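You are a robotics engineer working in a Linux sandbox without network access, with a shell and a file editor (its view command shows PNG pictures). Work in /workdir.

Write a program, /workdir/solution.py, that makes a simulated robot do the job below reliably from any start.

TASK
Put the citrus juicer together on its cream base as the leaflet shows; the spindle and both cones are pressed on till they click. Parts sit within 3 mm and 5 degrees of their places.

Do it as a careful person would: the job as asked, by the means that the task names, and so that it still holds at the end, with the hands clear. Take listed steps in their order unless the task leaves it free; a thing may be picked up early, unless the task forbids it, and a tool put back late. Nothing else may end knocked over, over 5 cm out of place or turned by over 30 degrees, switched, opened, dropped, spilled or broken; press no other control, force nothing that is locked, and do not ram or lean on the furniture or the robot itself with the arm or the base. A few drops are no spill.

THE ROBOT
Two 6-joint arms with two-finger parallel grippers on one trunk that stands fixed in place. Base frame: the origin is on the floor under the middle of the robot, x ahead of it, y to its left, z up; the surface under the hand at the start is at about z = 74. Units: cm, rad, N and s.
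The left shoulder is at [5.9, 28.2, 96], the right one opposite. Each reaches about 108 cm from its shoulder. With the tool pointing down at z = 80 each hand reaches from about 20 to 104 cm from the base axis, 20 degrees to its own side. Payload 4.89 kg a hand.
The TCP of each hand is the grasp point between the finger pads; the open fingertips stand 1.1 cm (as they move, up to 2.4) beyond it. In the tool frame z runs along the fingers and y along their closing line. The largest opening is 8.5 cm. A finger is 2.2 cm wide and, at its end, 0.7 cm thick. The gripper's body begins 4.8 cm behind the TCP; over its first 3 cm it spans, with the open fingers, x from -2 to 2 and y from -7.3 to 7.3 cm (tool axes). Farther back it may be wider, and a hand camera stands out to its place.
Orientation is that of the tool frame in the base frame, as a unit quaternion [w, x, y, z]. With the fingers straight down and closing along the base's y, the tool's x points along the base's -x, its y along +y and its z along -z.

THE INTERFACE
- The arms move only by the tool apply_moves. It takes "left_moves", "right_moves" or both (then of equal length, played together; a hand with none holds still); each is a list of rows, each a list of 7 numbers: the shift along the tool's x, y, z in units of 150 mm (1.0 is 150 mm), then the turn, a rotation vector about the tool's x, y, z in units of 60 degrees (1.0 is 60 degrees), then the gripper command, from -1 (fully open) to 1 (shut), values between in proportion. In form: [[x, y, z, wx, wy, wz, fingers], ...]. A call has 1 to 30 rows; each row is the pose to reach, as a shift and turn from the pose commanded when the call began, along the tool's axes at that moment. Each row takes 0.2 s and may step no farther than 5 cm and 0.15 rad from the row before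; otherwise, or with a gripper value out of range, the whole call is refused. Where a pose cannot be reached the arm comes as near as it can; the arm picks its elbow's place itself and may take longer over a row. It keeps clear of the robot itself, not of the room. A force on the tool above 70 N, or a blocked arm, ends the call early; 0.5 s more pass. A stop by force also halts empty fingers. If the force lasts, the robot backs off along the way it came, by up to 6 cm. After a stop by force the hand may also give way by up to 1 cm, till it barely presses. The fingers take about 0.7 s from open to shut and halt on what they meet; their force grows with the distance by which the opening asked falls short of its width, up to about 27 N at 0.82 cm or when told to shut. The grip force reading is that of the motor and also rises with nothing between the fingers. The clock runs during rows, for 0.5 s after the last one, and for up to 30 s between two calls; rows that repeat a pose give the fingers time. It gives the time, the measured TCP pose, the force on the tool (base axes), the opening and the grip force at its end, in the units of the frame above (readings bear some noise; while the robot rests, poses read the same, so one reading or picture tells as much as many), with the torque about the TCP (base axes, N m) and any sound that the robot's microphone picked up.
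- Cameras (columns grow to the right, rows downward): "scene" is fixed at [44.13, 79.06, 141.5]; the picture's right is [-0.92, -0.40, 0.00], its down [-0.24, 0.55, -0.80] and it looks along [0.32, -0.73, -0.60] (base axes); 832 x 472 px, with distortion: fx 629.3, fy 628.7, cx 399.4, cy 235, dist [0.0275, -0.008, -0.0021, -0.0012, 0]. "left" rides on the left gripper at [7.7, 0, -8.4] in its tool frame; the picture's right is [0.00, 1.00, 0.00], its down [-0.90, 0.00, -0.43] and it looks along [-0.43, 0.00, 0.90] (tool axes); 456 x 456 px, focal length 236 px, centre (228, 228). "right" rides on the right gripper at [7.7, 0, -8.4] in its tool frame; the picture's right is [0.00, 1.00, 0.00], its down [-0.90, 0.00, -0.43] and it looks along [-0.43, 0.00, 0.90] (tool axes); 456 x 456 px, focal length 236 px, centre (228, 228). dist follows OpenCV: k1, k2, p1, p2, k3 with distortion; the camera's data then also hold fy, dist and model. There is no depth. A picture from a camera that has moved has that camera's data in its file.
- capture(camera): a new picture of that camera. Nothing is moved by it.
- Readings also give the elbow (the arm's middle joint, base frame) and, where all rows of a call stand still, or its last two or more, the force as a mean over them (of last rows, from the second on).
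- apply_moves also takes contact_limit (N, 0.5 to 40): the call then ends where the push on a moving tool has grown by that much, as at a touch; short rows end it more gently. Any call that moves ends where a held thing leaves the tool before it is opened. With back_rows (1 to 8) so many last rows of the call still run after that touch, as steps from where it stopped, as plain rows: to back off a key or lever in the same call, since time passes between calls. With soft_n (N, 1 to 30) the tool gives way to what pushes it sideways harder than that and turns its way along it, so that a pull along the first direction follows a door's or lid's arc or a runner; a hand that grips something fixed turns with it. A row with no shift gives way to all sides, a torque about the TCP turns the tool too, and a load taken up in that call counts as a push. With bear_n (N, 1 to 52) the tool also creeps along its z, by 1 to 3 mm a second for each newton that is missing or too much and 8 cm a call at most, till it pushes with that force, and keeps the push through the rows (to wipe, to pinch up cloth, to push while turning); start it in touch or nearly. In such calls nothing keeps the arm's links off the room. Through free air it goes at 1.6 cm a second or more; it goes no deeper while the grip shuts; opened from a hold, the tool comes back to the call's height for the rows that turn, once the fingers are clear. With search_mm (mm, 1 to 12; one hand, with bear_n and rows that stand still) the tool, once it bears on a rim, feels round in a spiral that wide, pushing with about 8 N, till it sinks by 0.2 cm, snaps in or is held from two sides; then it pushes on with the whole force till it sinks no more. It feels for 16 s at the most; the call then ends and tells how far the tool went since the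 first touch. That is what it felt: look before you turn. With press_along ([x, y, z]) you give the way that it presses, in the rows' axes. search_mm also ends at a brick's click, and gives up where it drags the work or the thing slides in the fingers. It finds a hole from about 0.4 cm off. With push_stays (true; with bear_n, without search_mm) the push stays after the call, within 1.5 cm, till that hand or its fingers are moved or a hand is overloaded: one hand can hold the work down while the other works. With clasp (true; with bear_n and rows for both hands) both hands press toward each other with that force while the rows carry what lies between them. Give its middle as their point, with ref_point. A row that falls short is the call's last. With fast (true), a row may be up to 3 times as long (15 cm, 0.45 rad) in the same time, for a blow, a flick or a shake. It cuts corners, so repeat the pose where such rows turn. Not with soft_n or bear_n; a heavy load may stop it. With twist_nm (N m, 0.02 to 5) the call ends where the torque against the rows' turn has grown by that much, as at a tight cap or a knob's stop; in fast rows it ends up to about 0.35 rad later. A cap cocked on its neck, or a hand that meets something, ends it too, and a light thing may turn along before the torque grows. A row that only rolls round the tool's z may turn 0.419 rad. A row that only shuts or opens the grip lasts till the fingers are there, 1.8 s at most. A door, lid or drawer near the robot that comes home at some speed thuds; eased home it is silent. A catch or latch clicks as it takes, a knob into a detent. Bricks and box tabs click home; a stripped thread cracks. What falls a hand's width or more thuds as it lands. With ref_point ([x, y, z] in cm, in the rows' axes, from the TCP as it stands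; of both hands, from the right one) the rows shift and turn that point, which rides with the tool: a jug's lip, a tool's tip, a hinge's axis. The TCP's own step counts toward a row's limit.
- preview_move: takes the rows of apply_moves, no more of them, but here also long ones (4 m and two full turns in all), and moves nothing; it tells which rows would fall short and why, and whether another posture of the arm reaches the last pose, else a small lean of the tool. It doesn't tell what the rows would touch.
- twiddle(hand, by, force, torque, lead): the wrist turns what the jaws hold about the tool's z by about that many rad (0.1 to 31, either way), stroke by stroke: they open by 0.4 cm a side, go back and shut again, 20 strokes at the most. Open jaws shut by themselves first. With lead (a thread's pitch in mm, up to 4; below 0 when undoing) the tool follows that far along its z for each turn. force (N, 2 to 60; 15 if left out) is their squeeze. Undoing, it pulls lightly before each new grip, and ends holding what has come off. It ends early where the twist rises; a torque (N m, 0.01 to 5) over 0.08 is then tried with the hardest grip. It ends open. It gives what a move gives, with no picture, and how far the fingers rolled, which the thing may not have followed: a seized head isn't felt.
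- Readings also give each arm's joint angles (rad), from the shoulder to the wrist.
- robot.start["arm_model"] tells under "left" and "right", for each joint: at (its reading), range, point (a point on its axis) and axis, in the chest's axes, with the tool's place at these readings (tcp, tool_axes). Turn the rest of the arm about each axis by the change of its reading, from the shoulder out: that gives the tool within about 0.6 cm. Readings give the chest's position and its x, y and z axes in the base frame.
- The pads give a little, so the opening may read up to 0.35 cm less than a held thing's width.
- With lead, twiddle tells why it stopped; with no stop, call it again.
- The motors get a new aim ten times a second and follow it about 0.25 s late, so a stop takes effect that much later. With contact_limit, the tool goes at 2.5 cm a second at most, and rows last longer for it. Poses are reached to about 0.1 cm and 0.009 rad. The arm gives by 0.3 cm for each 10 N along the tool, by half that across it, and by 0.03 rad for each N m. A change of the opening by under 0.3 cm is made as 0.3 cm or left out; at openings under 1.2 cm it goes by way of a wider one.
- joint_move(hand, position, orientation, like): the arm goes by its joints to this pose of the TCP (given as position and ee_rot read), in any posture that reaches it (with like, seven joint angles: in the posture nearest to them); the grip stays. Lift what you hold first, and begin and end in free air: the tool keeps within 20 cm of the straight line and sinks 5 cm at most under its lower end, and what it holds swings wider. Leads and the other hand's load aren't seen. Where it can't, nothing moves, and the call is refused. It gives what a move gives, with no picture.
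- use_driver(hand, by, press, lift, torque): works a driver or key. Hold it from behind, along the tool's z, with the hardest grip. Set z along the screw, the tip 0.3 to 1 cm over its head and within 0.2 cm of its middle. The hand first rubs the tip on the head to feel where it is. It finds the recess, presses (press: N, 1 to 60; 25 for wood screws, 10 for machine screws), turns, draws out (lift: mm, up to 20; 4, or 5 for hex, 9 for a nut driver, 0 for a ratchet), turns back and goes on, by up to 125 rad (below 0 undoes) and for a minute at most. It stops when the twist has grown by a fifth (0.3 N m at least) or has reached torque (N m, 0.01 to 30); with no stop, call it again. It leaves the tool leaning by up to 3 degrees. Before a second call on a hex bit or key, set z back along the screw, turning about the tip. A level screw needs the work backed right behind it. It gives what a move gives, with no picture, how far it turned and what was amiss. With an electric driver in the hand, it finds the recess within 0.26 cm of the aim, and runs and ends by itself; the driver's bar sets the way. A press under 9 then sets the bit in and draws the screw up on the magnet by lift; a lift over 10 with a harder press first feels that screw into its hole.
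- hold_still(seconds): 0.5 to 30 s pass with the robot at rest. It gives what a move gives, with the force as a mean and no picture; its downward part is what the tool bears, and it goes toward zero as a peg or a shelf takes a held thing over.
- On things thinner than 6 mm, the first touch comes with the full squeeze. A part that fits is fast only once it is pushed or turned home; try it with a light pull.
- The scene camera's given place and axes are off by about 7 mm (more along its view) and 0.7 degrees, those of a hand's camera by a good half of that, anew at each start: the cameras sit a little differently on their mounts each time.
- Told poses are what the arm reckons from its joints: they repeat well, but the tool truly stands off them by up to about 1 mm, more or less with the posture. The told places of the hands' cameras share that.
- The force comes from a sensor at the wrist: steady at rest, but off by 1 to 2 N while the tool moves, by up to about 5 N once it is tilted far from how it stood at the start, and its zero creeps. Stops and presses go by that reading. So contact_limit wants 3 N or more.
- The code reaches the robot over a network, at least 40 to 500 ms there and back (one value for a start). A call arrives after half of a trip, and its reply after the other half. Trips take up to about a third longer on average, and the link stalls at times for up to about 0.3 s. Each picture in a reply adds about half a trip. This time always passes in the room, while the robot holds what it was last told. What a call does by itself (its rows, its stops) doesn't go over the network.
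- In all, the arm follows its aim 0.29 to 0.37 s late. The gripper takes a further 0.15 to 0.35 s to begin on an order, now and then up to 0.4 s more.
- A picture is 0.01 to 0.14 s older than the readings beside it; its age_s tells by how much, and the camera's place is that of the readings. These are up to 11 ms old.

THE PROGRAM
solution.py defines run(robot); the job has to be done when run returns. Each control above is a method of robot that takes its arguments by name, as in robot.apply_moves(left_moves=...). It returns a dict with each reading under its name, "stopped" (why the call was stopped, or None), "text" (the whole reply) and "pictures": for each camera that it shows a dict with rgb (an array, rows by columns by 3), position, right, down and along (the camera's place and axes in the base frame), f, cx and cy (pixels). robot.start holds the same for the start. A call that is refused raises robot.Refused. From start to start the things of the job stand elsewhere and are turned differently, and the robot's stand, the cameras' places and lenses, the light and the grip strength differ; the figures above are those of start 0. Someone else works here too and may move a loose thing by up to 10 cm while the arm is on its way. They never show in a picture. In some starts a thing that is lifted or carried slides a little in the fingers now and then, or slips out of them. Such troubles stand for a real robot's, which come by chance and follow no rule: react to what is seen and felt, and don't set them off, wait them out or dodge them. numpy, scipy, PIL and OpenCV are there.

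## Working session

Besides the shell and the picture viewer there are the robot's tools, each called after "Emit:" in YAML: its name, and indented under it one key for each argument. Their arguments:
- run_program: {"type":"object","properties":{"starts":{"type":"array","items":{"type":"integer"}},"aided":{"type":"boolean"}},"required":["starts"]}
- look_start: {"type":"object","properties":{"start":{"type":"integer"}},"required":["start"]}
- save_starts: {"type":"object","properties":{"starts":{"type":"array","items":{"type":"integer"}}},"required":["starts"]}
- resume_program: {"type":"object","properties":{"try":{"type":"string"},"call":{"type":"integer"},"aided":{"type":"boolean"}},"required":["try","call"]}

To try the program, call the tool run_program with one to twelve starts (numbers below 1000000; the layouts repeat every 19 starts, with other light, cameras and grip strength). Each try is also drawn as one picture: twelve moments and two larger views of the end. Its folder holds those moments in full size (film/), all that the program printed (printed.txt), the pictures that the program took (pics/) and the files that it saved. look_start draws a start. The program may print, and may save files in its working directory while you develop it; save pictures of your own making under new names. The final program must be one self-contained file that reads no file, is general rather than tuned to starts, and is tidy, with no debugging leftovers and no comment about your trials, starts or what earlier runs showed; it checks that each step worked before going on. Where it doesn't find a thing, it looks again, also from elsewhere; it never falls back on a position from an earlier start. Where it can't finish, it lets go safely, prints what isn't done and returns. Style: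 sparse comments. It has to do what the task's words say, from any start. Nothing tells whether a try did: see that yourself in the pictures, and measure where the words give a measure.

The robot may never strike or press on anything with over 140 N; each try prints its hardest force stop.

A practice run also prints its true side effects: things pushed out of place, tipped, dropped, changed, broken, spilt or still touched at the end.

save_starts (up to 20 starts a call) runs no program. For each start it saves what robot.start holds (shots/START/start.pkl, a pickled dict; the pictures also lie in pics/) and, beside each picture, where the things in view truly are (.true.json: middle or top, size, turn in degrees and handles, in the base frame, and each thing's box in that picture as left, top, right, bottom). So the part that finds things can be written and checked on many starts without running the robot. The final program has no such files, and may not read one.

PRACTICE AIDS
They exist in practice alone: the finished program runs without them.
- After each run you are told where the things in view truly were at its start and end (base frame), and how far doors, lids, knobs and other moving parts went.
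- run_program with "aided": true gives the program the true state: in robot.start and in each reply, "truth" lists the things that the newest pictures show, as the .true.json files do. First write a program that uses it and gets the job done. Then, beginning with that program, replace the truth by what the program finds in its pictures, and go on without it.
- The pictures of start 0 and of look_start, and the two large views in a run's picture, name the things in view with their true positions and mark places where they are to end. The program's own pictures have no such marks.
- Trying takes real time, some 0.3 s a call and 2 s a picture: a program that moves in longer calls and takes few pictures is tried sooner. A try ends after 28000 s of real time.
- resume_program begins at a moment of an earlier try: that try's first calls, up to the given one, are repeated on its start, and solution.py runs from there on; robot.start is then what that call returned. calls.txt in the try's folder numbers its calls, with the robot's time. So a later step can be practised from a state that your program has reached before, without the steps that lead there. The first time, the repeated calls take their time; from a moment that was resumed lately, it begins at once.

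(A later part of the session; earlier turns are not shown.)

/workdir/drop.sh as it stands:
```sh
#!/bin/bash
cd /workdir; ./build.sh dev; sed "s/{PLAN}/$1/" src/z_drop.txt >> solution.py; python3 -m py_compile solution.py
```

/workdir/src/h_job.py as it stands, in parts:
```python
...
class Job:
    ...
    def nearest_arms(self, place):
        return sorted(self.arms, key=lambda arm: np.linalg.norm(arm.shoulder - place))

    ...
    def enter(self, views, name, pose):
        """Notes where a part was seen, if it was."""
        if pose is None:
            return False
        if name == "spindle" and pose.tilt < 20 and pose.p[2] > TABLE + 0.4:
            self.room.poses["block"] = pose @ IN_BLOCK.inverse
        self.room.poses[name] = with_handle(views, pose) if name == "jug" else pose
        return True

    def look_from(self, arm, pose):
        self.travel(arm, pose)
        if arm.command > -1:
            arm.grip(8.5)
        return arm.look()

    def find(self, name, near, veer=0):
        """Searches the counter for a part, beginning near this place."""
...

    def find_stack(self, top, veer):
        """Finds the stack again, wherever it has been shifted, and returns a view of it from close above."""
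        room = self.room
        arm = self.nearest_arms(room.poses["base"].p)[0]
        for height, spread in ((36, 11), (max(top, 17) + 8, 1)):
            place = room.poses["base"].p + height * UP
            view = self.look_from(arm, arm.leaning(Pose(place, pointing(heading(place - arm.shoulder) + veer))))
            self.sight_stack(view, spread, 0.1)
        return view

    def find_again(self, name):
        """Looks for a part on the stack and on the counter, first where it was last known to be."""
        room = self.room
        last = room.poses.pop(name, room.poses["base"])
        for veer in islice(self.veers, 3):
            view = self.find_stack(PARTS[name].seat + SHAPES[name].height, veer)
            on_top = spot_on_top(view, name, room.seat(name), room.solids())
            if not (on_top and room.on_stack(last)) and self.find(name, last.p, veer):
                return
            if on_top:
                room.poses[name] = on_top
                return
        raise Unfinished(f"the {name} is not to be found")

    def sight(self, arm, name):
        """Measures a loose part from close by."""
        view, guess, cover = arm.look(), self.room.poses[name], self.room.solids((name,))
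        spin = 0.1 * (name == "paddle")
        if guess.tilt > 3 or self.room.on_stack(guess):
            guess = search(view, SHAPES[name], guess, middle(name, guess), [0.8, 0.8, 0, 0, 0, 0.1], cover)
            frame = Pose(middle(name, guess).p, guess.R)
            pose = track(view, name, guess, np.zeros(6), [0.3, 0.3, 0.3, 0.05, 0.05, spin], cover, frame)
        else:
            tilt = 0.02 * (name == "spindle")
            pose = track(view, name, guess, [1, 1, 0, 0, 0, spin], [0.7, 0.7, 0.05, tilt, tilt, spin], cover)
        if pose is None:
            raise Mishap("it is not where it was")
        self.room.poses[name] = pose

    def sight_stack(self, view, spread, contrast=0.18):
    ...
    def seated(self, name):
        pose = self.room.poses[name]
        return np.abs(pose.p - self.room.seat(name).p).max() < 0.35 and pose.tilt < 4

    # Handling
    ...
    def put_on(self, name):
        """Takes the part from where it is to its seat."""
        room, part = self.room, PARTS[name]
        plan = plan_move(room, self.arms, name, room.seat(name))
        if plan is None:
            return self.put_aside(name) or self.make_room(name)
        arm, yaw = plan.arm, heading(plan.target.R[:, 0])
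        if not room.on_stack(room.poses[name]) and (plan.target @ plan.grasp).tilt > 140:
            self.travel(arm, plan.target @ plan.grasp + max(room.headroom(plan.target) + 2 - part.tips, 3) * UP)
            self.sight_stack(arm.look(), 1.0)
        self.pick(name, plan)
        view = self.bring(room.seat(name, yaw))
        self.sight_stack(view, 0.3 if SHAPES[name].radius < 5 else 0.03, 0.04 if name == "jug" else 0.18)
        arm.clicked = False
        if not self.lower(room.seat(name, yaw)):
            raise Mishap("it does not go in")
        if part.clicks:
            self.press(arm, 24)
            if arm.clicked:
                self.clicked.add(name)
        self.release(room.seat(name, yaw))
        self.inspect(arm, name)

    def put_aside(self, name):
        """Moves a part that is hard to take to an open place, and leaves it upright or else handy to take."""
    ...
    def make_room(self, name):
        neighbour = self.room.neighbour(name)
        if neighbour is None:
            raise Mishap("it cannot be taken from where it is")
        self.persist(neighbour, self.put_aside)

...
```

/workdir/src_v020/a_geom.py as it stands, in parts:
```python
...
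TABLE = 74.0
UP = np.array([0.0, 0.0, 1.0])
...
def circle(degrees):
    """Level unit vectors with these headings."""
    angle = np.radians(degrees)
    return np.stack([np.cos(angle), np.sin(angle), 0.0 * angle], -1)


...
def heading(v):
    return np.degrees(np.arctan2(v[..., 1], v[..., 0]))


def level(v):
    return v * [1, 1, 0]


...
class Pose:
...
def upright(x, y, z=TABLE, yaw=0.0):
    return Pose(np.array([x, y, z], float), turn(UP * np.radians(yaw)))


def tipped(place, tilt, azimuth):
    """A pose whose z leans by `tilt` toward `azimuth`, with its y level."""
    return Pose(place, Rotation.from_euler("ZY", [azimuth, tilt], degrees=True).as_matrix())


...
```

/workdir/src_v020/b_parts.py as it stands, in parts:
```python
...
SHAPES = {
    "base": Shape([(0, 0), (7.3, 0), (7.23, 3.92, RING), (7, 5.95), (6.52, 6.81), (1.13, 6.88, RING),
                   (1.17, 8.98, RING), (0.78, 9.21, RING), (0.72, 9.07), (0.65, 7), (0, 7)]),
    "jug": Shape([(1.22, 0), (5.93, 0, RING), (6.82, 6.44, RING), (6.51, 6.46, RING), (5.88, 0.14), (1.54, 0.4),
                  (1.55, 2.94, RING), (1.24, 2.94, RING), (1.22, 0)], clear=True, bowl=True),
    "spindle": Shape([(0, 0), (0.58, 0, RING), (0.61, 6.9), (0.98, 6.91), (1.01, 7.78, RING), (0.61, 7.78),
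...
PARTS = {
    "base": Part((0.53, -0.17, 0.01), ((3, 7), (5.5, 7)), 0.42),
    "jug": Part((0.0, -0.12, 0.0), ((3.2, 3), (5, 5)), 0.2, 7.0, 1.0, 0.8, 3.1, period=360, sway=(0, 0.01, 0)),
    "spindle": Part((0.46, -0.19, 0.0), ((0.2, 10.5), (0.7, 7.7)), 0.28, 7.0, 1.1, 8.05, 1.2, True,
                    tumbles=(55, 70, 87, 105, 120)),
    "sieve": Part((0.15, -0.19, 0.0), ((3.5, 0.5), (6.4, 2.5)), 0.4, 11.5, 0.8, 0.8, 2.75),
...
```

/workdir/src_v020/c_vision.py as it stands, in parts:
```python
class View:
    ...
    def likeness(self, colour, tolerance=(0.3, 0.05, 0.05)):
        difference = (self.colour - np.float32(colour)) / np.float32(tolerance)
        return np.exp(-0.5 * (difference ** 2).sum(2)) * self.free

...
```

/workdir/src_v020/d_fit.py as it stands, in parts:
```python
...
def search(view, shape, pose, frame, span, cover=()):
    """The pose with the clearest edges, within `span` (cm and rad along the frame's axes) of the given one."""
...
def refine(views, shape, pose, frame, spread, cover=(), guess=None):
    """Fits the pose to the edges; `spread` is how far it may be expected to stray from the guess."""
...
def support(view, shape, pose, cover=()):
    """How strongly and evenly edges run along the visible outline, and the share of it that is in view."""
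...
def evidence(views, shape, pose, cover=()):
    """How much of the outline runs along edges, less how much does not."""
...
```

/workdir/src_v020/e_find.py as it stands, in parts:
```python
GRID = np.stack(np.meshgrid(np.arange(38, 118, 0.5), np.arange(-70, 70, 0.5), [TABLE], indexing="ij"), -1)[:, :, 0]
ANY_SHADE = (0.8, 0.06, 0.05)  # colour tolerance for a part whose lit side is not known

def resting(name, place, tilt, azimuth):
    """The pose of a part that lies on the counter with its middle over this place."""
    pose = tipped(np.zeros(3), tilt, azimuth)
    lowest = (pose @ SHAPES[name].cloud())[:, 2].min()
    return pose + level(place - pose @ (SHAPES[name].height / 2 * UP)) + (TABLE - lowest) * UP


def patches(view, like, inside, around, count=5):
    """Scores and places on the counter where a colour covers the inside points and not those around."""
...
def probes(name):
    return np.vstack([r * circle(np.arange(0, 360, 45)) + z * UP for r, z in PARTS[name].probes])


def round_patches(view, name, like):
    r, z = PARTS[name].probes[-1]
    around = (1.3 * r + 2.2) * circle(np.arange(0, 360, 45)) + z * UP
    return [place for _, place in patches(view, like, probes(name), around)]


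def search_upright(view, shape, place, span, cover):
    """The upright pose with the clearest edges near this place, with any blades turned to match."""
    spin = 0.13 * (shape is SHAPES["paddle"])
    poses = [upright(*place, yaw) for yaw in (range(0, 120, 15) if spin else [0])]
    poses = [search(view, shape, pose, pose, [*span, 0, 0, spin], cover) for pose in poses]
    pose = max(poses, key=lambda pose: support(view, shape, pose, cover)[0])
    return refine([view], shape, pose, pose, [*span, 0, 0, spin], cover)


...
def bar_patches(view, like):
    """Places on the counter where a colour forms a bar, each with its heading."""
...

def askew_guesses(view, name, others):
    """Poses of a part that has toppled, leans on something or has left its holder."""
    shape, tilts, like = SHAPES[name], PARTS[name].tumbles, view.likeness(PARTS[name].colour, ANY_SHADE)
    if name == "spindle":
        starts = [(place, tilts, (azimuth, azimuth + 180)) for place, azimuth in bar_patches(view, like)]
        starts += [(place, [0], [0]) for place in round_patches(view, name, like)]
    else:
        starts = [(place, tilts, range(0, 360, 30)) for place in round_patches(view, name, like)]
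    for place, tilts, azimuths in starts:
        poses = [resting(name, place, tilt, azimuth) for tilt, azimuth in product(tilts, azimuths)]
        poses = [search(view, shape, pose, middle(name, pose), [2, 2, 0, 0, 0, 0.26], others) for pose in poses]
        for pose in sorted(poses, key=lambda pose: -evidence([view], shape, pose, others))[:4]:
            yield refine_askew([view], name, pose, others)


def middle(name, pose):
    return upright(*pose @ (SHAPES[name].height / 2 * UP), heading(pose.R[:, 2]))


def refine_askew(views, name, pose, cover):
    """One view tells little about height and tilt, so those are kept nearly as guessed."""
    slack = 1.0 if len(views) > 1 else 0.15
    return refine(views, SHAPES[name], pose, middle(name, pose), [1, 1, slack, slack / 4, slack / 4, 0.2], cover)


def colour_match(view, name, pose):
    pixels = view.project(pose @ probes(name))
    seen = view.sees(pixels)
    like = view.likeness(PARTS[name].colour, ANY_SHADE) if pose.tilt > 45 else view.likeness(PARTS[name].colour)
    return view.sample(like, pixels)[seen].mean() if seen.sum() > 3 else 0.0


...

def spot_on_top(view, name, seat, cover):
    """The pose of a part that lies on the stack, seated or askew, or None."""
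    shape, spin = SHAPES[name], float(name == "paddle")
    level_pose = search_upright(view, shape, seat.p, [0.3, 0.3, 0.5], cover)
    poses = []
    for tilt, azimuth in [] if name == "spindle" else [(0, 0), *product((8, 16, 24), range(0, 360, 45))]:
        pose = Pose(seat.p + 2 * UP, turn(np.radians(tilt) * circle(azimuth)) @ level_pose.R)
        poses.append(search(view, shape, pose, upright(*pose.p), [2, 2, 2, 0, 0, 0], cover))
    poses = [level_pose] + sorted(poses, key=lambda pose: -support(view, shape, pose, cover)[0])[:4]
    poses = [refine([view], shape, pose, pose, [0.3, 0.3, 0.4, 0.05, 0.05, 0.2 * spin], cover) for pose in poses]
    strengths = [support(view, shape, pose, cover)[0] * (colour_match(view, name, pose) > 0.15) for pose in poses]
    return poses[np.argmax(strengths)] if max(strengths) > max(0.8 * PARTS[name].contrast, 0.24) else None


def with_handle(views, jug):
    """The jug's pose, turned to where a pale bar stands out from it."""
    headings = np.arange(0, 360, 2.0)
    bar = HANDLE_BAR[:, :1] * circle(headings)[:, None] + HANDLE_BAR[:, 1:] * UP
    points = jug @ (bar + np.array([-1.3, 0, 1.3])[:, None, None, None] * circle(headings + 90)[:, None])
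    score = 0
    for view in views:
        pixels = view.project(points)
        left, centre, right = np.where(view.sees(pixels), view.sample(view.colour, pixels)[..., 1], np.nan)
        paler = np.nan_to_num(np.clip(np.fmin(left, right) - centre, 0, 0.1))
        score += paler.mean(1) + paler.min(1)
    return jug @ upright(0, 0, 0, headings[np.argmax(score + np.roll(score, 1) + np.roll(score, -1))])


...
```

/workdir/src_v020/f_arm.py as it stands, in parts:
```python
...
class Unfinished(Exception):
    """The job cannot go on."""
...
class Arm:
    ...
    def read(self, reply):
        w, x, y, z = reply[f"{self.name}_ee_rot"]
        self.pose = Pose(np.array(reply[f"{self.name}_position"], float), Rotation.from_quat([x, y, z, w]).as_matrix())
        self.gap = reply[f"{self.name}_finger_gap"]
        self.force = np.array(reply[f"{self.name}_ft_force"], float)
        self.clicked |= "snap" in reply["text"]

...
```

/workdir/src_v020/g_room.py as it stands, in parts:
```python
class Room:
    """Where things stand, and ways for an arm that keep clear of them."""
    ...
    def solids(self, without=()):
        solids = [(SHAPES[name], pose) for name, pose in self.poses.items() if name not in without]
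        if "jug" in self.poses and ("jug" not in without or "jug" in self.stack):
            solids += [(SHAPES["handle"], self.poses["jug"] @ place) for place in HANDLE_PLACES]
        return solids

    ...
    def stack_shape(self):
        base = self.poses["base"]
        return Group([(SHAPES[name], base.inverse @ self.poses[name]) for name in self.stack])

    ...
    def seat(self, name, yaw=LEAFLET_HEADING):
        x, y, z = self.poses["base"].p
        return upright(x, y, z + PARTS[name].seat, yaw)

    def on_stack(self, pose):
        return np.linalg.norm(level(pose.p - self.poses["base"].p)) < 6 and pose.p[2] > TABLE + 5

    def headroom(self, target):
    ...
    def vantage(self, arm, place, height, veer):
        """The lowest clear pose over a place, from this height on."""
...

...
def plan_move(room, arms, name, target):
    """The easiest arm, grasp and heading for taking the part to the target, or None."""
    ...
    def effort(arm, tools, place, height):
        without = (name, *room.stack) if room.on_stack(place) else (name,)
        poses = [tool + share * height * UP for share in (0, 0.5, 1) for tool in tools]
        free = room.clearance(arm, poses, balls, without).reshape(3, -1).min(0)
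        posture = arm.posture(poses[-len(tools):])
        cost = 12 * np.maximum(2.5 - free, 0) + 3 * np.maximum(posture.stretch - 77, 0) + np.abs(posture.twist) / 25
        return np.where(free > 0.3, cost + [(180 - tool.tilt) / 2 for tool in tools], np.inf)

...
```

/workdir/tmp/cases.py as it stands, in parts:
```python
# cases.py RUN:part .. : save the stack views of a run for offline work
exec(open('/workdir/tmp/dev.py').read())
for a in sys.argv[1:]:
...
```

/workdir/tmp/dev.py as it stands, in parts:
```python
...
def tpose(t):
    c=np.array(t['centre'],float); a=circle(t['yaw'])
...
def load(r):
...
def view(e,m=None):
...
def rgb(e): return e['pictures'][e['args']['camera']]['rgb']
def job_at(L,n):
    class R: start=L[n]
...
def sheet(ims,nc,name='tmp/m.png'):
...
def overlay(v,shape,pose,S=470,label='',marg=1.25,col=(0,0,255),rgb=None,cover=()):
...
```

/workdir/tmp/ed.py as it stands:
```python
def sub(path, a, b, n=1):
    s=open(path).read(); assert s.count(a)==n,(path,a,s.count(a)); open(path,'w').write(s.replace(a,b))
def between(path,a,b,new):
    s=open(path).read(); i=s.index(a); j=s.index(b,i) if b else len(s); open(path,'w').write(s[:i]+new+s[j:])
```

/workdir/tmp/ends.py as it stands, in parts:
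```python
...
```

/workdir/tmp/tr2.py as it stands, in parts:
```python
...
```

```bash
cd /workdir && cat > tmp/perch.py <<'E'
exec(open('/workdir/tmp/dev.py').read())
import time
def perched_guesses(view, name, seat, others):
    shape = SHAPES[name]
    centre = seat @ (shape.height / 2 * UP)
    poses = []
    for lift in (-2, 0.5, 3, 5):
        if shape.radius > 5:
            starts = [(centre + lift * UP + tilt / 12 * circle(azimuth), tilt, azimuth) for tilt, azimuth in product((8, 20, 32, 44), range(0, 360, 30))]
        else:
            like = view.likeness(PARTS[name].colour, ANY_SHADE)
            inside = probes(name) + (centre[2] - TABLE + lift - shape.height / 2) * UP
            r, z = PARTS[name].probes[-1]
            around = (1.3 * r + 2.2) * circle(np.arange(0, 360, 45)) + inside[-1, 2] * UP
            places = [p for _, p in patches(view, like, inside, around) if np.linalg.norm(level(p - centre)) < 8][:2]
            starts = [(level(p) + (centre[2] + lift) * UP, tilt, azimuth) for p in places for tilt, azimuth in product(PARTS[name].tumbles, range(0, 360, 30))]
        for place, tilt, azimuth in starts:
            pose = tipped(place, tilt, azimuth) @ upright(0, 0, -shape.height / 2)
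            poses.append(search(view, shape, pose, middle(name, pose), [2, 2, 0, 0, 0, 0.26], others))
    for pose in sorted(poses, key=lambda pose: -evidence([view], shape, pose, others))[:6]:
        pose = search(view, shape, pose, Pose(middle(name, pose).p, pose.R), [0.5, 0.5, 1, 0.12, 0.12, 0], others)
        yield refine([view], shape, pose, middle(name, pose), [1, 1, 1, .2, .2, .2], others)
ims=[]
for f in sys.argv[1:]:
    part,c=pickle.load(open(f,'rb')); e=c[3]
    room=Room(); room.poses={k:Pose(*v) for k,v in e['poses'].items() if k!=part}; room.stack=list(e['seated'])
    V=[view(c[1]),view(c[3])]; t0=time.time(); cover=room.solids()
    P=[refine_askew(V,part,p,cover) for v in V for p in perched_guesses(v,part,room.seat(part),cover)]
    P.sort(key=lambda p:-evidence(V,SHAPES[part],p,cover))
    print(f,round(time.time()-t0),'s truth',e['T'][part]['centre'],e['T'][part]['tilt'])
    for p in P[:4]: print('  ',middle(part,p).p,round(p.tilt),round(heading(p.R[:,2])),round(evidence(V,SHAPES[part],p,cover),1),np.array([support(v,SHAPES[part],p,cover) for v in V]).ravel(),np.array([colour_match(v,part,p) for v in V]))
    ims+=[overlay(v,SHAPES[part],P[0],S=380,marg=1.5,rgb=rgb(x),cover=cover) for v,x in zip(V,(c[1],c[3]))]
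sheet(ims,4)
E
timeout 550 python3 tmp/perch.py tmp/case_020_start28_basket.pkl tmp/case_020_start29_lid.pkl tmp/case_020_start32_paddle.pkl tmp/case_020_start31_basket.pkl
```

```text
tmp/case_020_start28_basket.pkl 42 s truth [80.7, 7.1, 92.2] 43
   [80.73  7.16 92.03] 43 -76 181.5 [0.6  1.   0.54 0.91] [0.36 0.7 ]
   [80.73  7.16 92.02] 43 -76 180.3 [0.59 1.   0.55 0.91] [0.37 0.67]
   [80.73  7.16 92.02] 43 -76 180.3 [0.6  1.   0.53 0.91] [0.32 0.68]
   [80.73  7.16 92.02] 43 -76 176.7 [0.57 1.   0.55 0.91] [0.35 0.71]
tmp/case_020_start29_lid.pkl 44 s truth [76.5, -2.0, 92.7] 45
   [76.67 -2.03 92.79] 45 -7 43.1 [0.33 1.   0.24 1.  ] [0.92 0.9 ]
   [70.95 -1.39 91.15] 14 180 8.4 [0.17 1.   0.33 1.  ] [0.55 0.56]
   [71.46 -2.5  91.48] 15 -116 3.0 [0.26 1.   0.17 1.  ] [0.65 0.63]
   [72.26 -1.99 91.31] 9 -71 -8.8 [0.21 1.   0.16 1.  ] [0.7  0.71]
tmp/case_020_start32_paddle.pkl 33 s truth [77.5, -6.3, 89.5] 12
   [77.23 -5.26 89.36] 12 52 118.9 [0.73 1.   0.75 1.  ] [0.53 0.41]
   [77.23 -5.26 89.36] 13 53 118.2 [0.72 1.   0.74 1.  ] [0.53 0.42]
   [77.22 -5.26 89.36] 13 52 118.2 [0.72 1.   0.74 1.  ] [0.53 0.42]
   [77.22 -5.26 89.36] 13 52 118.2 [0.72 1.   0.74 1.  ] [0.53 0.42]
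tmp/case_020_start31_basket.pkl 42 s truth [71.4, -23.1, 75.7] 180
   [66.76 -5.8  86.16] 0 175 66.6 [0.34 1.   0.29 1.  ] [0. 0.]
   [66.37 -6.03 85.58] 24 36 50.2 [0.38 1.   0.32 1.  ] [0. 0.]
   [66.37 -6.01 85.6 ] 24 34 49.1 [0.37 1.   0.32 1.  ] [0. 0.]
   [66.79 -5.86 85.98] 2 149 46.7 [0.31 1.   0.34 1.  ] [0. 0.]
```

View /workdir/tmp/m.png

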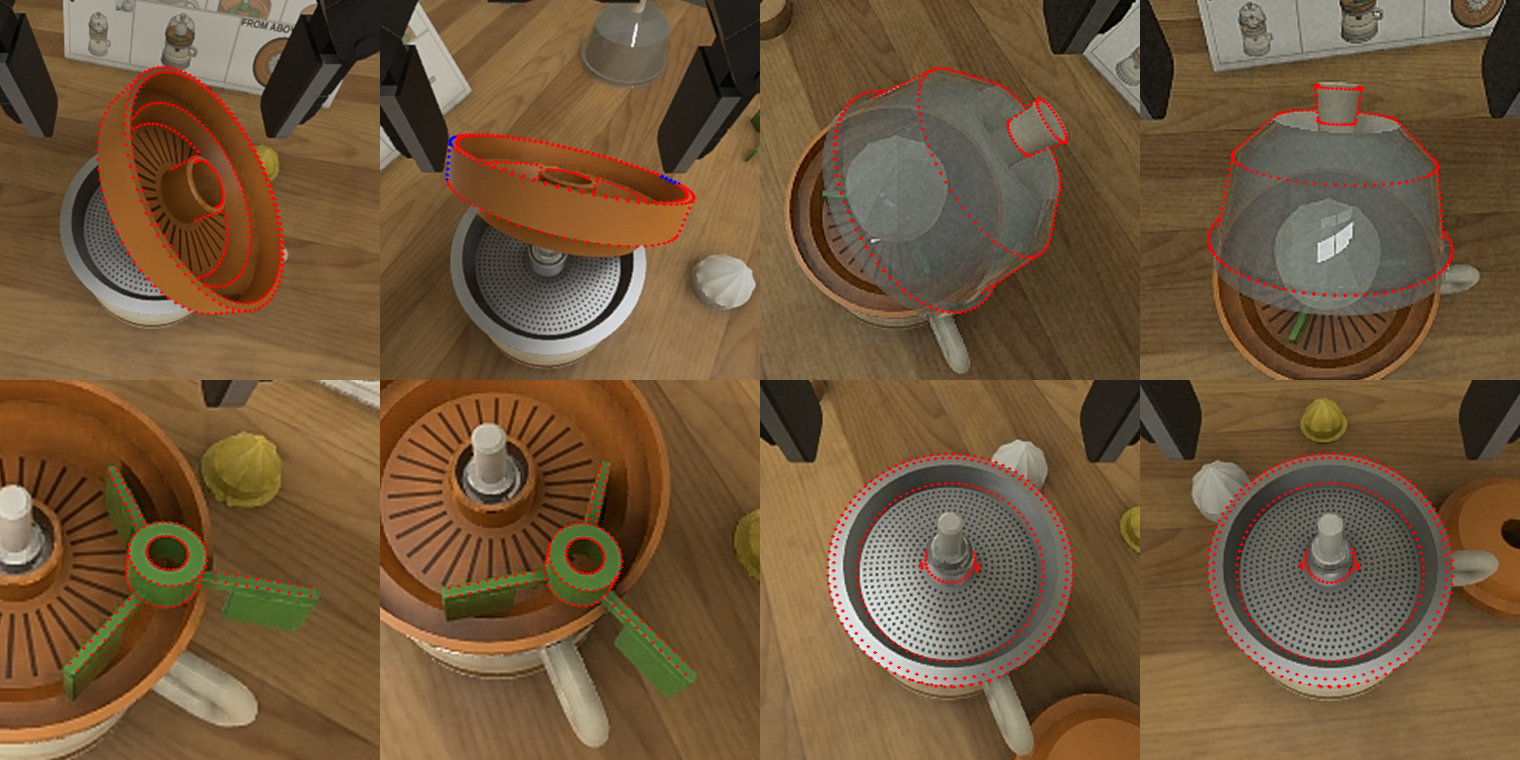

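```bash
cd /workdir && cat > tmp/t2.py <<'E'
exec(open('tmp/ed.py').read())
F='src/e_find.py'
between(F,'def round_patches','def search_upright','''def round_patches(view, name, like, lift=0):
    r, z = PARTS[name].probes[-1]
    around = (1.3 * r + 2.2) * circle(np.arange(0, 360, 45)) + z * UP
    return [place for _, place in patches(view, like, probes(name) + lift * UP, around + lift * UP)]


''')
between(F,'def askew_guesses','def middle','''def best_fits(view, name, poses, others, count):
    """The few of these poses that fit best once each is shifted and turned a little."""
    poses = [search(view, SHAPES[name], pose, middle(name, pose), [2, 2, 0, 0, 0, 0.26], others) for pose in poses]
    return sorted(poses, key=lambda pose: -evidence([view], SHAPES[name], pose, others))[:count]


def askew_guesses(view, name, others):
    """Poses of a part that has toppled, leans on something or has left its holder."""
    tilts, like = PARTS[name].tumbles, view.likeness(PARTS[name].colour, ANY_SHADE)
    if name == "spindle":
        starts = [(place, tilts, (azimuth, azimuth + 180)) for place, azimuth in bar_patches(view, like)]
        starts += [(place, [0], [0]) for place in round_patches(view, name, like)]
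    else:
        starts = [(place, tilts, AZIMUTHS) for place in round_patches(view, name, like)]
    for place, tilts, azimuths in starts:
        poses = [resting(name, place, tilt, azimuth) for tilt, azimuth in product(tilts, azimuths)]
        for pose in best_fits(view, name, poses, others, 4):
            yield refine_askew([view], name, pose, others)


def perched_guesses(view, name, seat, others):
    """Poses of a part that has come down on the stack beside its seat."""
    shape, like = SHAPES[name], view.likeness(PARTS[name].colour, ANY_SHADE)
    poses = []
    for lift in PARTS[name].seat + np.array([-2, 0.5, 3, 5]):
        if shape.radius > 5:
            starts = [(seat.p + tilt / 12 * circle(azimuth), tilt, azimuth)
                      for tilt, azimuth in product((8, 20, 32, 44), AZIMUTHS)]
        else:
            places = [p for p in round_patches(view, name, like, lift) if np.linalg.norm(level(p - seat.p)) < 8]
            starts = product(places[:2], PARTS[name].tumbles, AZIMUTHS)
        poses += [tipped(level(place) + (TABLE + lift + shape.height / 2) * UP, tilt, azimuth)
                  @ upright(0, 0, -shape.height / 2) for place, tilt, azimuth in starts]
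    for pose in best_fits(view, name, poses, others, 6):
        pose = search(view, shape, pose, Pose(middle(name, pose).p, pose.R), [0.5, 0.5, 1, 0.12, 0.12, 0], others)
        yield refine([view], shape, pose, middle(name, pose), [1, 1, 1, 0.2, 0.2, 0.2], others)


''')
sub(F,'ANY_SHADE = (0.8','AZIMUTHS = range(0, 360, 30)\nANY_SHADE = (0.8')
between(F,'def spot_on_top','def with_handle','''def spot_on_top(views, name, seat, others):
    """The likeliest pose of a part that lies on the stack, seated or askew, or None."""
    shape, least = SHAPES[name], max(0.8 * PARTS[name].contrast, 0.24)
    poses = [search_upright(view, shape, seat.p, [0.3, 0.3, 0.5], others) for view in views]
    if name != "spindle":
        poses += [pose for view in views for pose in perched_guesses(view, name, seat, others)]
    poses = [refine_askew(views, name, pose, others) for pose in poses]
    poses = [pose for pose in poses if min(colour_match(view, name, pose) for view in views) > 0.15
             and np.mean([support(view, shape, pose, others)[0] for view in views]) > least]
    return max(poses, key=lambda pose: evidence(views, shape, pose, others), default=None)


''')
G='src/g_room.py'
sub(G,'''    def on_stack(self, pose):
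        return np.linalg.norm(level(pose.p - self.poses["base"].p)) < 6 and pose.p[2] > TABLE + 5
''','''    def on_stack(self, pose, within=8):
        return np.linalg.norm(level(pose.p - self.poses["base"].p)) < within and pose.p[2] > TABLE + 5

    def on_axis(self, pose):
        return self.on_stack(pose, 1) and pose.tilt < 10
''')
sub(G,'without = (name, *room.stack) if room.on_stack(place) else (name,)','without = (name, *room.stack) if room.on_axis(place) else (name,)')
H='src/h_job.py'
sub(H,'''pose.tilt < 20 and pose.p[2] > TABLE + 0.4:''','''pose.tilt < 20 and 0.4 < pose.p[2] - TABLE < 3:''')
between(H,'    def find_stack','    def sight(self','''    def find_stack(self, top, veer):
        """Finds the stack again, wherever it has been shifted, and returns two views of it from close above."""
        room, close, views = self.room, max(top, 17) + 11, []
        arm = self.nearest_arms(room.poses["base"].p)[0]
        for height, side, spread in ((36, 0, 11), (close, -35, 1), (close, 35, 1)):
            views.append(self.look_from(arm, room.vantage(arm, room.poses["base"].p, height, veer + side)))
            self.sight_stack(views[-1], spread, 0.1)
        return views[1:]

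    def find_again(self, name):
        """Looks for a part on the stack and on the counter, first where it was last known to be."""
        room = self.room
        last = room.poses.pop(name, room.poses["base"])
        for veer in islice(self.veers, 3):
            views = self.find_stack(PARTS[name].seat + SHAPES[name].height, veer)
            if not room.on_stack(last) and self.find(name, last.p, veer):
                return
            if self.enter(views, name, spot_on_top(views, name, room.seat(name), room.solids())):
                return
            if room.on_stack(last) and self.find(name, last.p, veer):
                return
        raise Unfinished(f"the {name} is not to be found")

''')
sub(H,'''        plan = plan_move(room, self.arms, name, room.seat(name))
        if plan is None:
            return self.put_aside(name) or self.make_room(name)
''','''        plan = plan_move(room, self.arms, name, room.seat(name))
        if plan is None or room.on_stack(room.poses[name]) and not room.on_axis(room.poses[name]):
            return self.put_aside(name) or self.make_room(name)
''')
E
python3 tmp/t2.py && ./drop.sh "{'sieve':((1.82,2.0),3),'basket':((1.82,2.0),3),'paddle':((1.85,2.0),3),'lid':((1.85,2.0),3)}"
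```

```text
1401 solution.py
```

Emit:
run_program:
  starts: [28,29,30,31]
  aided: true

```text
start 28: the program ran to its end; ended at 386 s after 222 calls; force stops 0; side effects: none; picture: runs/022_start28/film.png
truly, at the start (base frame, cm): juicer base middle [80.4, 9.6, 78.6], turned -85.0 degrees; juice jug middle [93.6, 46.2, 77.2], turned 100.0 degrees; fine sieve middle [69.1, 27.4, 75.2], turned 90.0 degrees; pulp basket middle [80.9, -10.9, 75.7], turned -98.0 degrees; pulp paddle middle [65.0, -24.7, 75.6], turned 70.0 degrees; dome lid middle [90.3, -32.3, 79.0], turned -13.0 degrees; drive spindle middle [69.7, 42.5, 80.0], turned -96.0 degrees; small cone middle [95.3, -2.1, 75.8], turned 59.0 degrees; large cone middle [102.6, 12.7, 76.8], turned -4.0 degrees; spindle block middle [69.7, 42.5, 75.7], turned -96.0 degrees
truly, at the end (base frame, cm): juicer base middle [80.4, 9.6, 78.6], turned -85.0 degrees; juice jug middle [80.4, 7.5, 84.2], turned -92.0 degrees; fine sieve middle [79.3, 11.5, 91.9], turned 82.0 degrees; pulp basket middle [80.9, -10.9, 75.7], turned -98.0 degrees; pulp paddle middle [65.0, -24.7, 75.6], turned 70.0 degrees; dome lid middle [90.3, -32.3, 79.0], turned -13.0 degrees; drive spindle middle [80.4, 9.6, 86.5], turned -115.0 degrees; small cone middle [95.3, -2.1, 75.8], turned 59.0 degrees; large cone middle [64.5, -1.5, 76.8], turned -9.0 degrees; spindle block middle [69.7, 42.5, 75.7], turned -96.0 degrees
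sieve: dev drop
sieve: the base is not where it was
sieve: the base is not where it was
sieve: the base is not where it was
sieve: the base is not where it was
sieve: the base is not where it was
sieve: the base is not where it was
sieve: the base is not where it was
sieve: the base is not where it was
sieve: the base is not where it was
sieve: the base is not where it was
sieve: the base is not where it was
sieve: the base is not where it was
sieve: the base is not where it was
Stopped: the sieve would not go on. Not put on: sieve, basket, paddle, small cone, large cone, lid.

start 29: the program ran to its end; ended at 1296 s after 465 calls; force stops 0; side effects: none; picture: runs/022_start29/film.png
truly, at the start (base frame, cm): juicer base middle [71.7, -1.4, 78.6], turned -88.0 degrees; juice jug middle [89.3, 40.3, 77.2], turned -134.0 degrees; fine sieve middle [66.0, 18.0, 75.2], turned -86.0 degrees; pulp basket middle [72.8, -19.6, 75.7], turned 171.0 degrees; pulp paddle middle [93.9, -13.4, 75.6], turned 166.0 degrees; dome lid middle [91.4, -29.4, 79.0], turned -83.0 degrees; drive spindle middle [67.7, 31.4, 80.0], turned -113.0 degrees; small cone middle [88.8, 0.2, 75.8], turned 161.0 degrees; large cone middle [78.9, 21.8, 76.8], turned 165.0 degrees; spindle block middle [67.7, 31.4, 75.7], turned -113.0 degrees
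truly, at the end (base frame, cm): juicer base middle [71.3, -1.3, 78.6], turned -91.0 degrees; juice jug middle [71.1, -3.5, 84.2], turned -92.0 degrees; fine sieve middle [71.1, -1.3, 86.7], turned -90.0 degrees; pulp basket middle [71.0, -1.4, 88.0], turned 161.0 degrees; pulp paddle middle [72.7, 2.1, 89.2], turned 58.0 degrees; dome lid middle [91.4, -29.4, 79.0], turned -83.0 degrees; drive spindle middle [71.3, -1.3, 86.5], turned -139.0 degrees; small cone middle [88.8, 0.2, 75.8], turned 161.0 degrees; large cone middle [78.9, 21.8, 76.8], turned 165.0 degrees; spindle block middle [67.7, 31.4, 75.7], turned -113.0 degrees
sieve: dev drop
basket: it is not where it was
basket: dev drop
paddle: dev drop
paddle: stopped in row 3 (left hand): the force on the tool changed by as much as was asked; the commanded pose now lies on the row's line, as far along as the tool got
paddle: it is not where it was
paddle: stopped in row 4 (left hand): the force on the tool changed by as much as was asked; the commanded pose now lies on the row's line, as far along as the tool got
paddle: stopped in row 5 (right hand): the force on the tool changed by as much as was asked; the commanded pose now lies on the row's line, as far along as the tool got
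paddle: stopped in row 3 (left hand): the force on the tool changed by as much as was asked; the commanded pose now lies on the row's line, as far along as the tool got
paddle: it slipped out of the hand
paddle: stopped in row 7 (right hand): the force on the tool changed by as much as was asked; the commanded pose now lies on the row's line, as far along as the tool got
paddle: the grip missed
paddle: stopped in row 5 (right hand): the force on the tool changed by as much as was asked; the commanded pose now lies on the row's line, as far along as the tool got
paddle: stopped in row 7 (right hand): the force on the tool changed by as much as was asked; the commanded pose now lies on the row's line, as far along as the tool got
paddle: it slipped out of the hand
paddle: stopped in row 7 (right hand): the force on the tool changed by as much as was asked; the commanded pose now lies on the row's line, as far along as the tool got
paddle: stopped in row 6 (left hand): the force on the tool changed by as much as was asked; the commanded pose now lies on the row's line, as far along as the tool got
Stopped: the paddle would not go on. Not put on: paddle, small cone, large cone, lid.

start 30: the program ran to its end; ended at 764 s after 392 calls; force stops 0; side effects: none; picture: runs/022_start30/film.png
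truly, at the start (base frame, cm): juicer base middle [75.0, 4.9, 78.6], turned -89.0 degrees; juice jug middle [89.2, 43.6, 77.2], turned 120.0 degrees; fine sieve middle [67.6, 25.1, 75.2], turned 88.0 degrees; pulp basket middle [69.1, -12.3, 75.7], turned 78.0 degrees; pulp paddle middle [75.6, -29.1, 75.6], turned -179.0 degrees; dome lid middle [92.0, -24.0, 79.0], turned -94.0 degrees; drive spindle middle [72.5, 38.4, 80.0], turned -94.0 degrees; small cone middle [96.3, 5.2, 75.8], turned -19.0 degrees; large cone middle [92.9, -3.1, 76.8], turned 85.0 degrees; spindle block middle [72.5, 38.4, 75.7], turned -94.0 degrees
truly, at the end (base frame, cm): juicer base middle [75.1, 4.9, 78.6], turned -89.0 degrees; juice jug middle [74.9, 2.7, 84.2], turned -92.0 degrees; fine sieve middle [75.0, 5.0, 86.7], turned 84.0 degrees; pulp basket middle [75.0, 5.0, 88.0], turned 73.0 degrees; pulp paddle middle [74.1, 5.5, 88.7], turned 150.0 degrees; dome lid middle [75.0, 5.0, 93.9], turned -97.0 degrees; large cone middle [75.1, 4.9, 93.4], turned 83.0 degrees; spindle block middle [72.5, 38.4, 75.7], turned -94.0 degrees
sieve: dev drop
basket: dev drop
paddle: dev drop
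lid: it slipped out of the hand

start 31: the program ran to its end; ended at 805 s after 381 calls; force stops 0; side effects: none; picture: runs/022_start31/film.png
truly, at the start (base frame, cm): juicer base middle [66.8, -5.8, 78.6], turned -179.0 degrees; juice jug middle [86.4, 25.1, 77.2], turned 98.0 degrees; fine sieve middle [67.4, 12.7, 75.2], turned 180.0 degrees; pulp basket middle [69.0, -22.5, 75.7], turned 1.0 degrees; pulp paddle middle [63.0, -39.6, 75.6], turned 26.0 degrees; dome lid middle [79.1, -46.7, 79.0], turned 90.0 degrees; drive spindle middle [60.5, 25.7, 80.0], turned -113.0 degrees; small cone middle [88.1, -6.9, 75.8], turned -173.0 degrees; large cone middle [79.2, 4.1, 76.8], turned 92.0 degrees; spindle block middle [60.5, 25.7, 75.7], turned -113.0 degrees
truly, at the end (base frame, cm): juicer base middle [66.8, -5.8, 78.6], turned -179.0 degrees; juice jug middle [66.8, -7.9, 84.2], turned -91.0 degrees; pulp basket middle [66.7, -5.6, 88.0], turned 1.0 degrees; pulp paddle middle [66.8, -6.9, 88.7], turned -90.0 degrees; dome lid middle [66.6, -5.6, 93.9], turned 115.0 degrees; large cone middle [66.8, -5.8, 93.4], turned 82.0 degrees; spindle block middle [60.5, 25.7, 75.7], turned -113.0 degrees
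sieve: dev drop
basket: dev drop
paddle: dev drop
lid: dev drop
```

```bash
cd /workdir && timeout 300 python3 tmp/ends.py $(ls runs | grep ^021_); python3 tmp/tr2.py 022_start29 215 330 | grep -v "find_stack" | grep paddl | cut -c1-150 | head -40
```

```text
jug         12 true,est,err,end,base err: mean [0.06 0.03 0.06 0.07 0.08] max [0.14 0.05 0.16 0.14 0.2 ]
spindle     12 true,est,err,end,base err: mean [0.   0.   0.   0.   0.08] max [0.   0.   0.   0.   0.17]
sieve       12 true,est,err,end,base err: mean [0.04 0.04 0.06 0.04 0.09] max [0.1  0.07 0.1  0.1  0.2 ]
basket      12 true,est,err,end,base err: mean [0.08 0.05 0.07 0.08 0.1 ] max [0.14 0.1  0.11 0.14 0.2 ]
paddle      12 true,est,err,end,base err: mean [0.07 0.02 0.06 0.07 0.11] max [0.1  0.05 0.11 0.15 0.2 ]
small cone  12 true,est,err,end,base err: mean [0.   0.   0.   0.   0.09] max [0.  0.  0.  0.  0.2]
large cone  12 true,est,err,end,base err: mean [0.  0.  0.  0.  0.1] max [0.   0.   0.   0.   0.19]
lid         12 true,est,err,end,base err: mean [0.09 0.07 0.06 0.09 0.11] max [0.14 0.13 0.12 0.14 0.18]
218 l paddl put_on/put_aside/pick/sight [75.  -1.9 97. ] -20/20 g4.2 T [76.3 -1.4 89.6] 154 B [76.  -1.7 87.8] 23 -176 
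220 l paddl put_on/put_aside/pick/sight [74.8 -1.9 93.9] -22/19 g4.2 T [76.3 -1.4 89.6] 154 B [76.  -1.7 87.6] 23 -171 
222 l paddl put_on/put_aside/pick [74.9 -2.  93.3] -19/18 g4.2 T [76.3 -1.4 89.6] 154 STOP
234 r paddl put_on/put_aside/pick/grip [ 71.8  -1.3 102. ] 102/0 g4.2 T [76.3 -1.4 89.6] 154 B [76.3 -1.7 87.4] 27 -172 
237 r paddl put_on/put_aside/pick/sight [75.3 -1.8 97.1] 12/7 g4.2 T [76.3 -1.4 89.6] 154 B [76.3 -1.7 87.5] 27 -171 
239 r paddl put_on/put_aside/pick/sight [75.3 -1.8 94. ] 13/7 g4.2 T [76.3 -1.4 89.6] 154 B [76.3 -1.7 87.5] 28 -171 
242 r paddl put_on/put_aside/pick/sight [75.2 -1.8 90.8] 12/9 g4.2 T [75.6 -1.2 89.2] 154 
252 l paddl put_on/put_aside/pick/grip [ 45.  52. 106.] 10/0 g4.2 T [75.6 -1.2 89.2] 154 B [75.2 -1.2 87.1] 19 -149 
257 l paddl put_on/put_aside/pick/sight [74.6 -1.8 95.9] -5/13 g4.2 T [75.6 -1.2 89.2] 154 B [75.2 -1.2 87.2] 19 -153 
259 l paddl put_on/put_aside/pick/sight [74.4 -1.7 92.9] -9/13 g4.2 T [75.6 -1.2 89.2] 154 B [75.1 -1.2 87.3] 20 -156 
261 l paddl put_on/put_aside/pick [74.4 -1.8 91.9] -11/13 g4.2 T [75.7 -1.6 89.2] 153 STOP
272 r paddl put_on/put_aside/pick/grip [ 71.8  -1.4 102. ] 67/0 g4.1 T [75.7 -1.5 89.2] 154 B [75.3 -1.8 87. ] 15 165 
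275 r paddl put_on/put_aside/pick/sight [74.8 -1.8 95.6] -19/1 g4.1 T [75.7 -1.5 89.2] 154 B [75.3 -1.8 86.9] 15 163 
277 r paddl put_on/put_aside/pick/sight [74.8 -1.6 92.6] -17/0 g4.1 T [75.7 -1.5 89.2] 154 B [75.3 -1.8 86.9] 16 163 
279 r paddl put_on/put_aside/pick [74.8 -1.6 91.3] -15/1 g4.1 T [75.7 -1.7 89.2] 153 STOP
289 r paddl put_on/put_aside/pick/grip [ 71.8  -1.5 102.1] 102/0 g8.5 T [75.7 -1.6 89.2] 154 B [75.1 -1.5 87.3] 19 -131 
294 l paddl put_on/put_aside/pick/sight [74.5 -2.3 96. ] -7/17 g4.2 T [75.7 -1.6 89.2] 154 B [75.1 -1.4 87.3] 20 -132 
296 l paddl put_on/put_aside/pick/sight [74.5 -2.2 92.8] -5/17 g4.2 T [75.7 -1.6 89.2] 154 B [75.1 -1.5 87.3] 20 -140 
298 l paddl put_on/put_aside/pick [74.4 -2.3 92.5] -9/17 g4.2 T [75.8 -1.4 89.2] 153 STOP
310 l paddl put_on/put_aside/pick/grip [ 45.  52. 106.] 10/0 g4.2 T [75.8 -1.3 89.2] 153 B [75.3 -1.4 87.6] 19 -164 
316 l paddl put_on/put_aside/pick/sight [74.6 -1.7 96.8] 177/10 g4.2 T [75.8 -1.3 89.2] 153 B [75.6 -1.4 87.4] 20 -164 
318 l paddl put_on/put_aside/pick/sight [74.8 -1.7 93.6] 178/11 g4.2 T [75.8 -1.3 89.2] 153 B [75.5 -1.3 87.2] 20 -164 
321 l paddl put_on/put_aside/pick/sight [74.7 -1.7 90.4] 178/10 g4.2 T [75.4 -1.3 89.3] 148 B [75.2 -1.3 87.1] 20 -165 
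323 l paddl put_on/put_aside/pick/grip [74.4 -1.7 90.6] 176/11 g2.4 T [75.2 -1.6 89.2] 155 B [75.2 -1.3 87.1] 20 -165 
324 l paddl put_on/put_aside/pick [74.4 -1.5 94. ] 175/11 g0.0 T [75.4 -0.5 89.2] 153 B [75.2 -1.3 87.1] 20 -165 STOP
325 l paddl free_hands/grip [74.4 -1.5 94. ] 175/11 g0.0 T [75.4 -0.5 89.2] 153 B [75.1 -1.2 90.5] 20 -164 
326 l paddl free_hands/grip [74.4 -1.5 94. ] 175/11 g1.5 T [75.4 -0.5 89.2] 153 B [75.1 -1.2 90.5] 20 -164 
```

```bash
cd /workdir && cat > tmp/t1.py <<'E'
exec(open('tmp/dev.py').read())
ims=[]
L=load('022_start28'); c=[e for e in L if e['call']=='capture' and 'find_stack' in e['stack']][:3]
for e in c:
    j=job_at(L,e['n']); r=j.room; v=view(e); print(e['n'],support(v,r.stack_shape(),tpose(e['T']['base'])))
    ims.append(overlay(v,r.stack_shape(),r.poses['base'],S=380,marg=1.5,rgb=rgb(e),label=str(e['n'])))
L=load('022_start29'); c=[e for e in L if e['call']=='capture' and 'sight' in e['stack'] and e['part']=='paddle'][3:]
for e in c[:12:2]:
    p=Pose(*L[e['n']+1]['poses']['paddle']) if 'paddle' in L[e['n']+1]['poses'] else Pose(*e['poses']['paddle'])
    ims.append(overlay(view(e),SHAPES['paddle'],p,S=380,marg=1.8,rgb=rgb(e),label=str(e['n'])))
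sheet(ims[:8],4)
E
timeout 300 python3 tmp/t1.py
```

```text
144 (np.float64(0.08842230928332932), np.float64(1.0))
147 (np.float64(0.0483201922688756), np.float64(1.0))
150 (np.float64(0.08483058021135094), np.float64(1.0))
```

View /workdir/tmp/m.png

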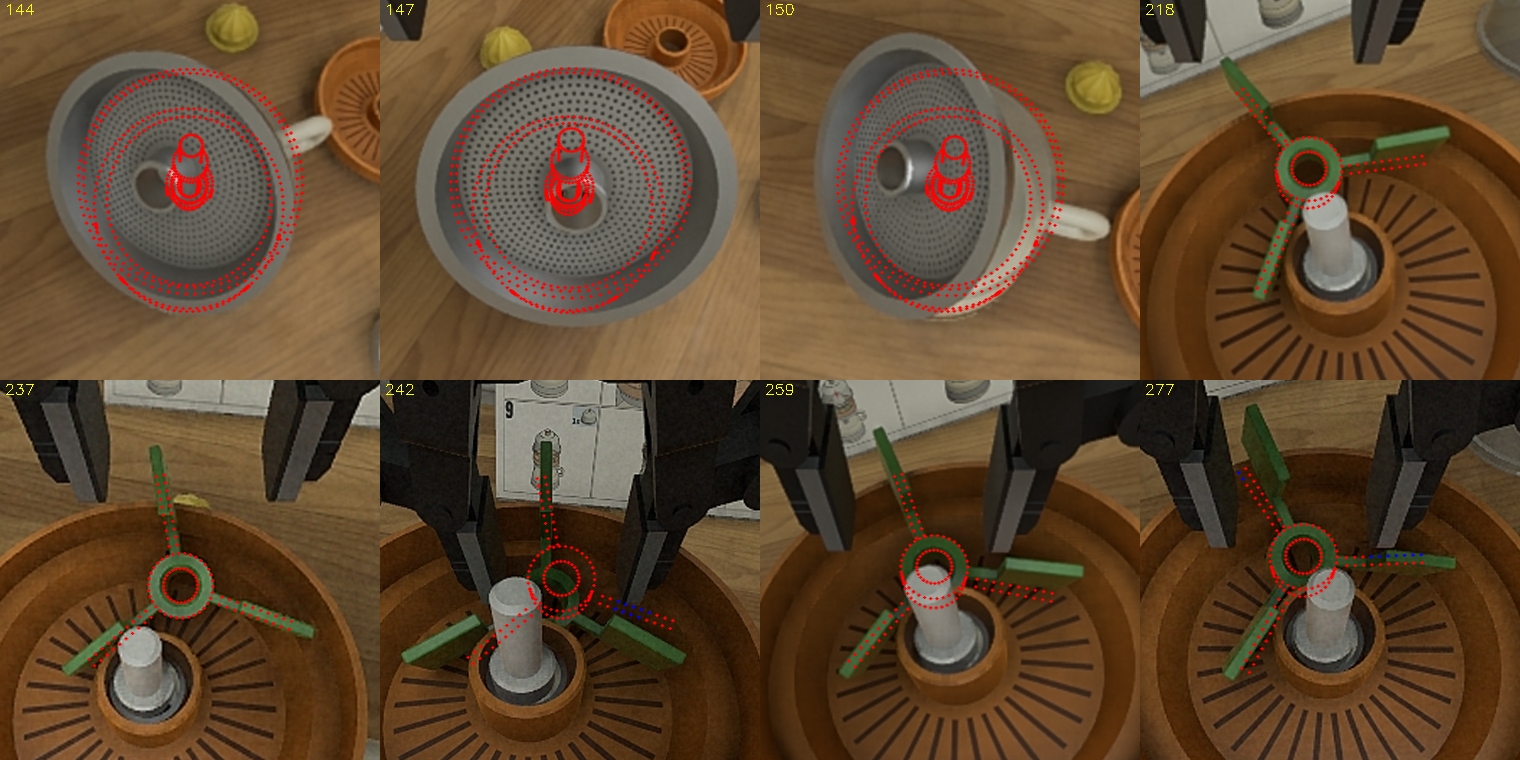

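```bash
cd /workdir && cat > tmp/t2.py <<'E'
exec(open('tmp/ed.py').read())
H='src/h_job.py'
sub(H,'''            self.sight_stack(views[-1], spread, 0.1)
''','''            with suppress(Mishap):  # a part that leans on the stack may hide it
                self.sight_stack(views[-1], spread)
''')
sub(H,'''        pose = self.room.poses[name]
        return np.abs(pose.p - self.room.seat(name).p).max() < 0.35 and pose.tilt < 4
''','''        """Whether a part is in its place; a little more play is let pass each time it has been taken."""
        pose, tries = self.room.poses[name], sum(part == name for part, _ in self.room.tried)
        off = pose.p - self.room.seat(name).p
        return np.hypot(*off[:2]) < min(0.18 + 0.03 * tries, 0.3) and abs(off[2]) < 0.35 and pose.tilt < 4
''')
E
python3 tmp/t2.py && ./drop.sh "{'jug':((1.8,2.0),3),'sieve':((1.85,2.0),3),'basket':((1.85,2.0),3),'lid':((1.8,2.0),3)}"
```

```text
1404 solution.py
```

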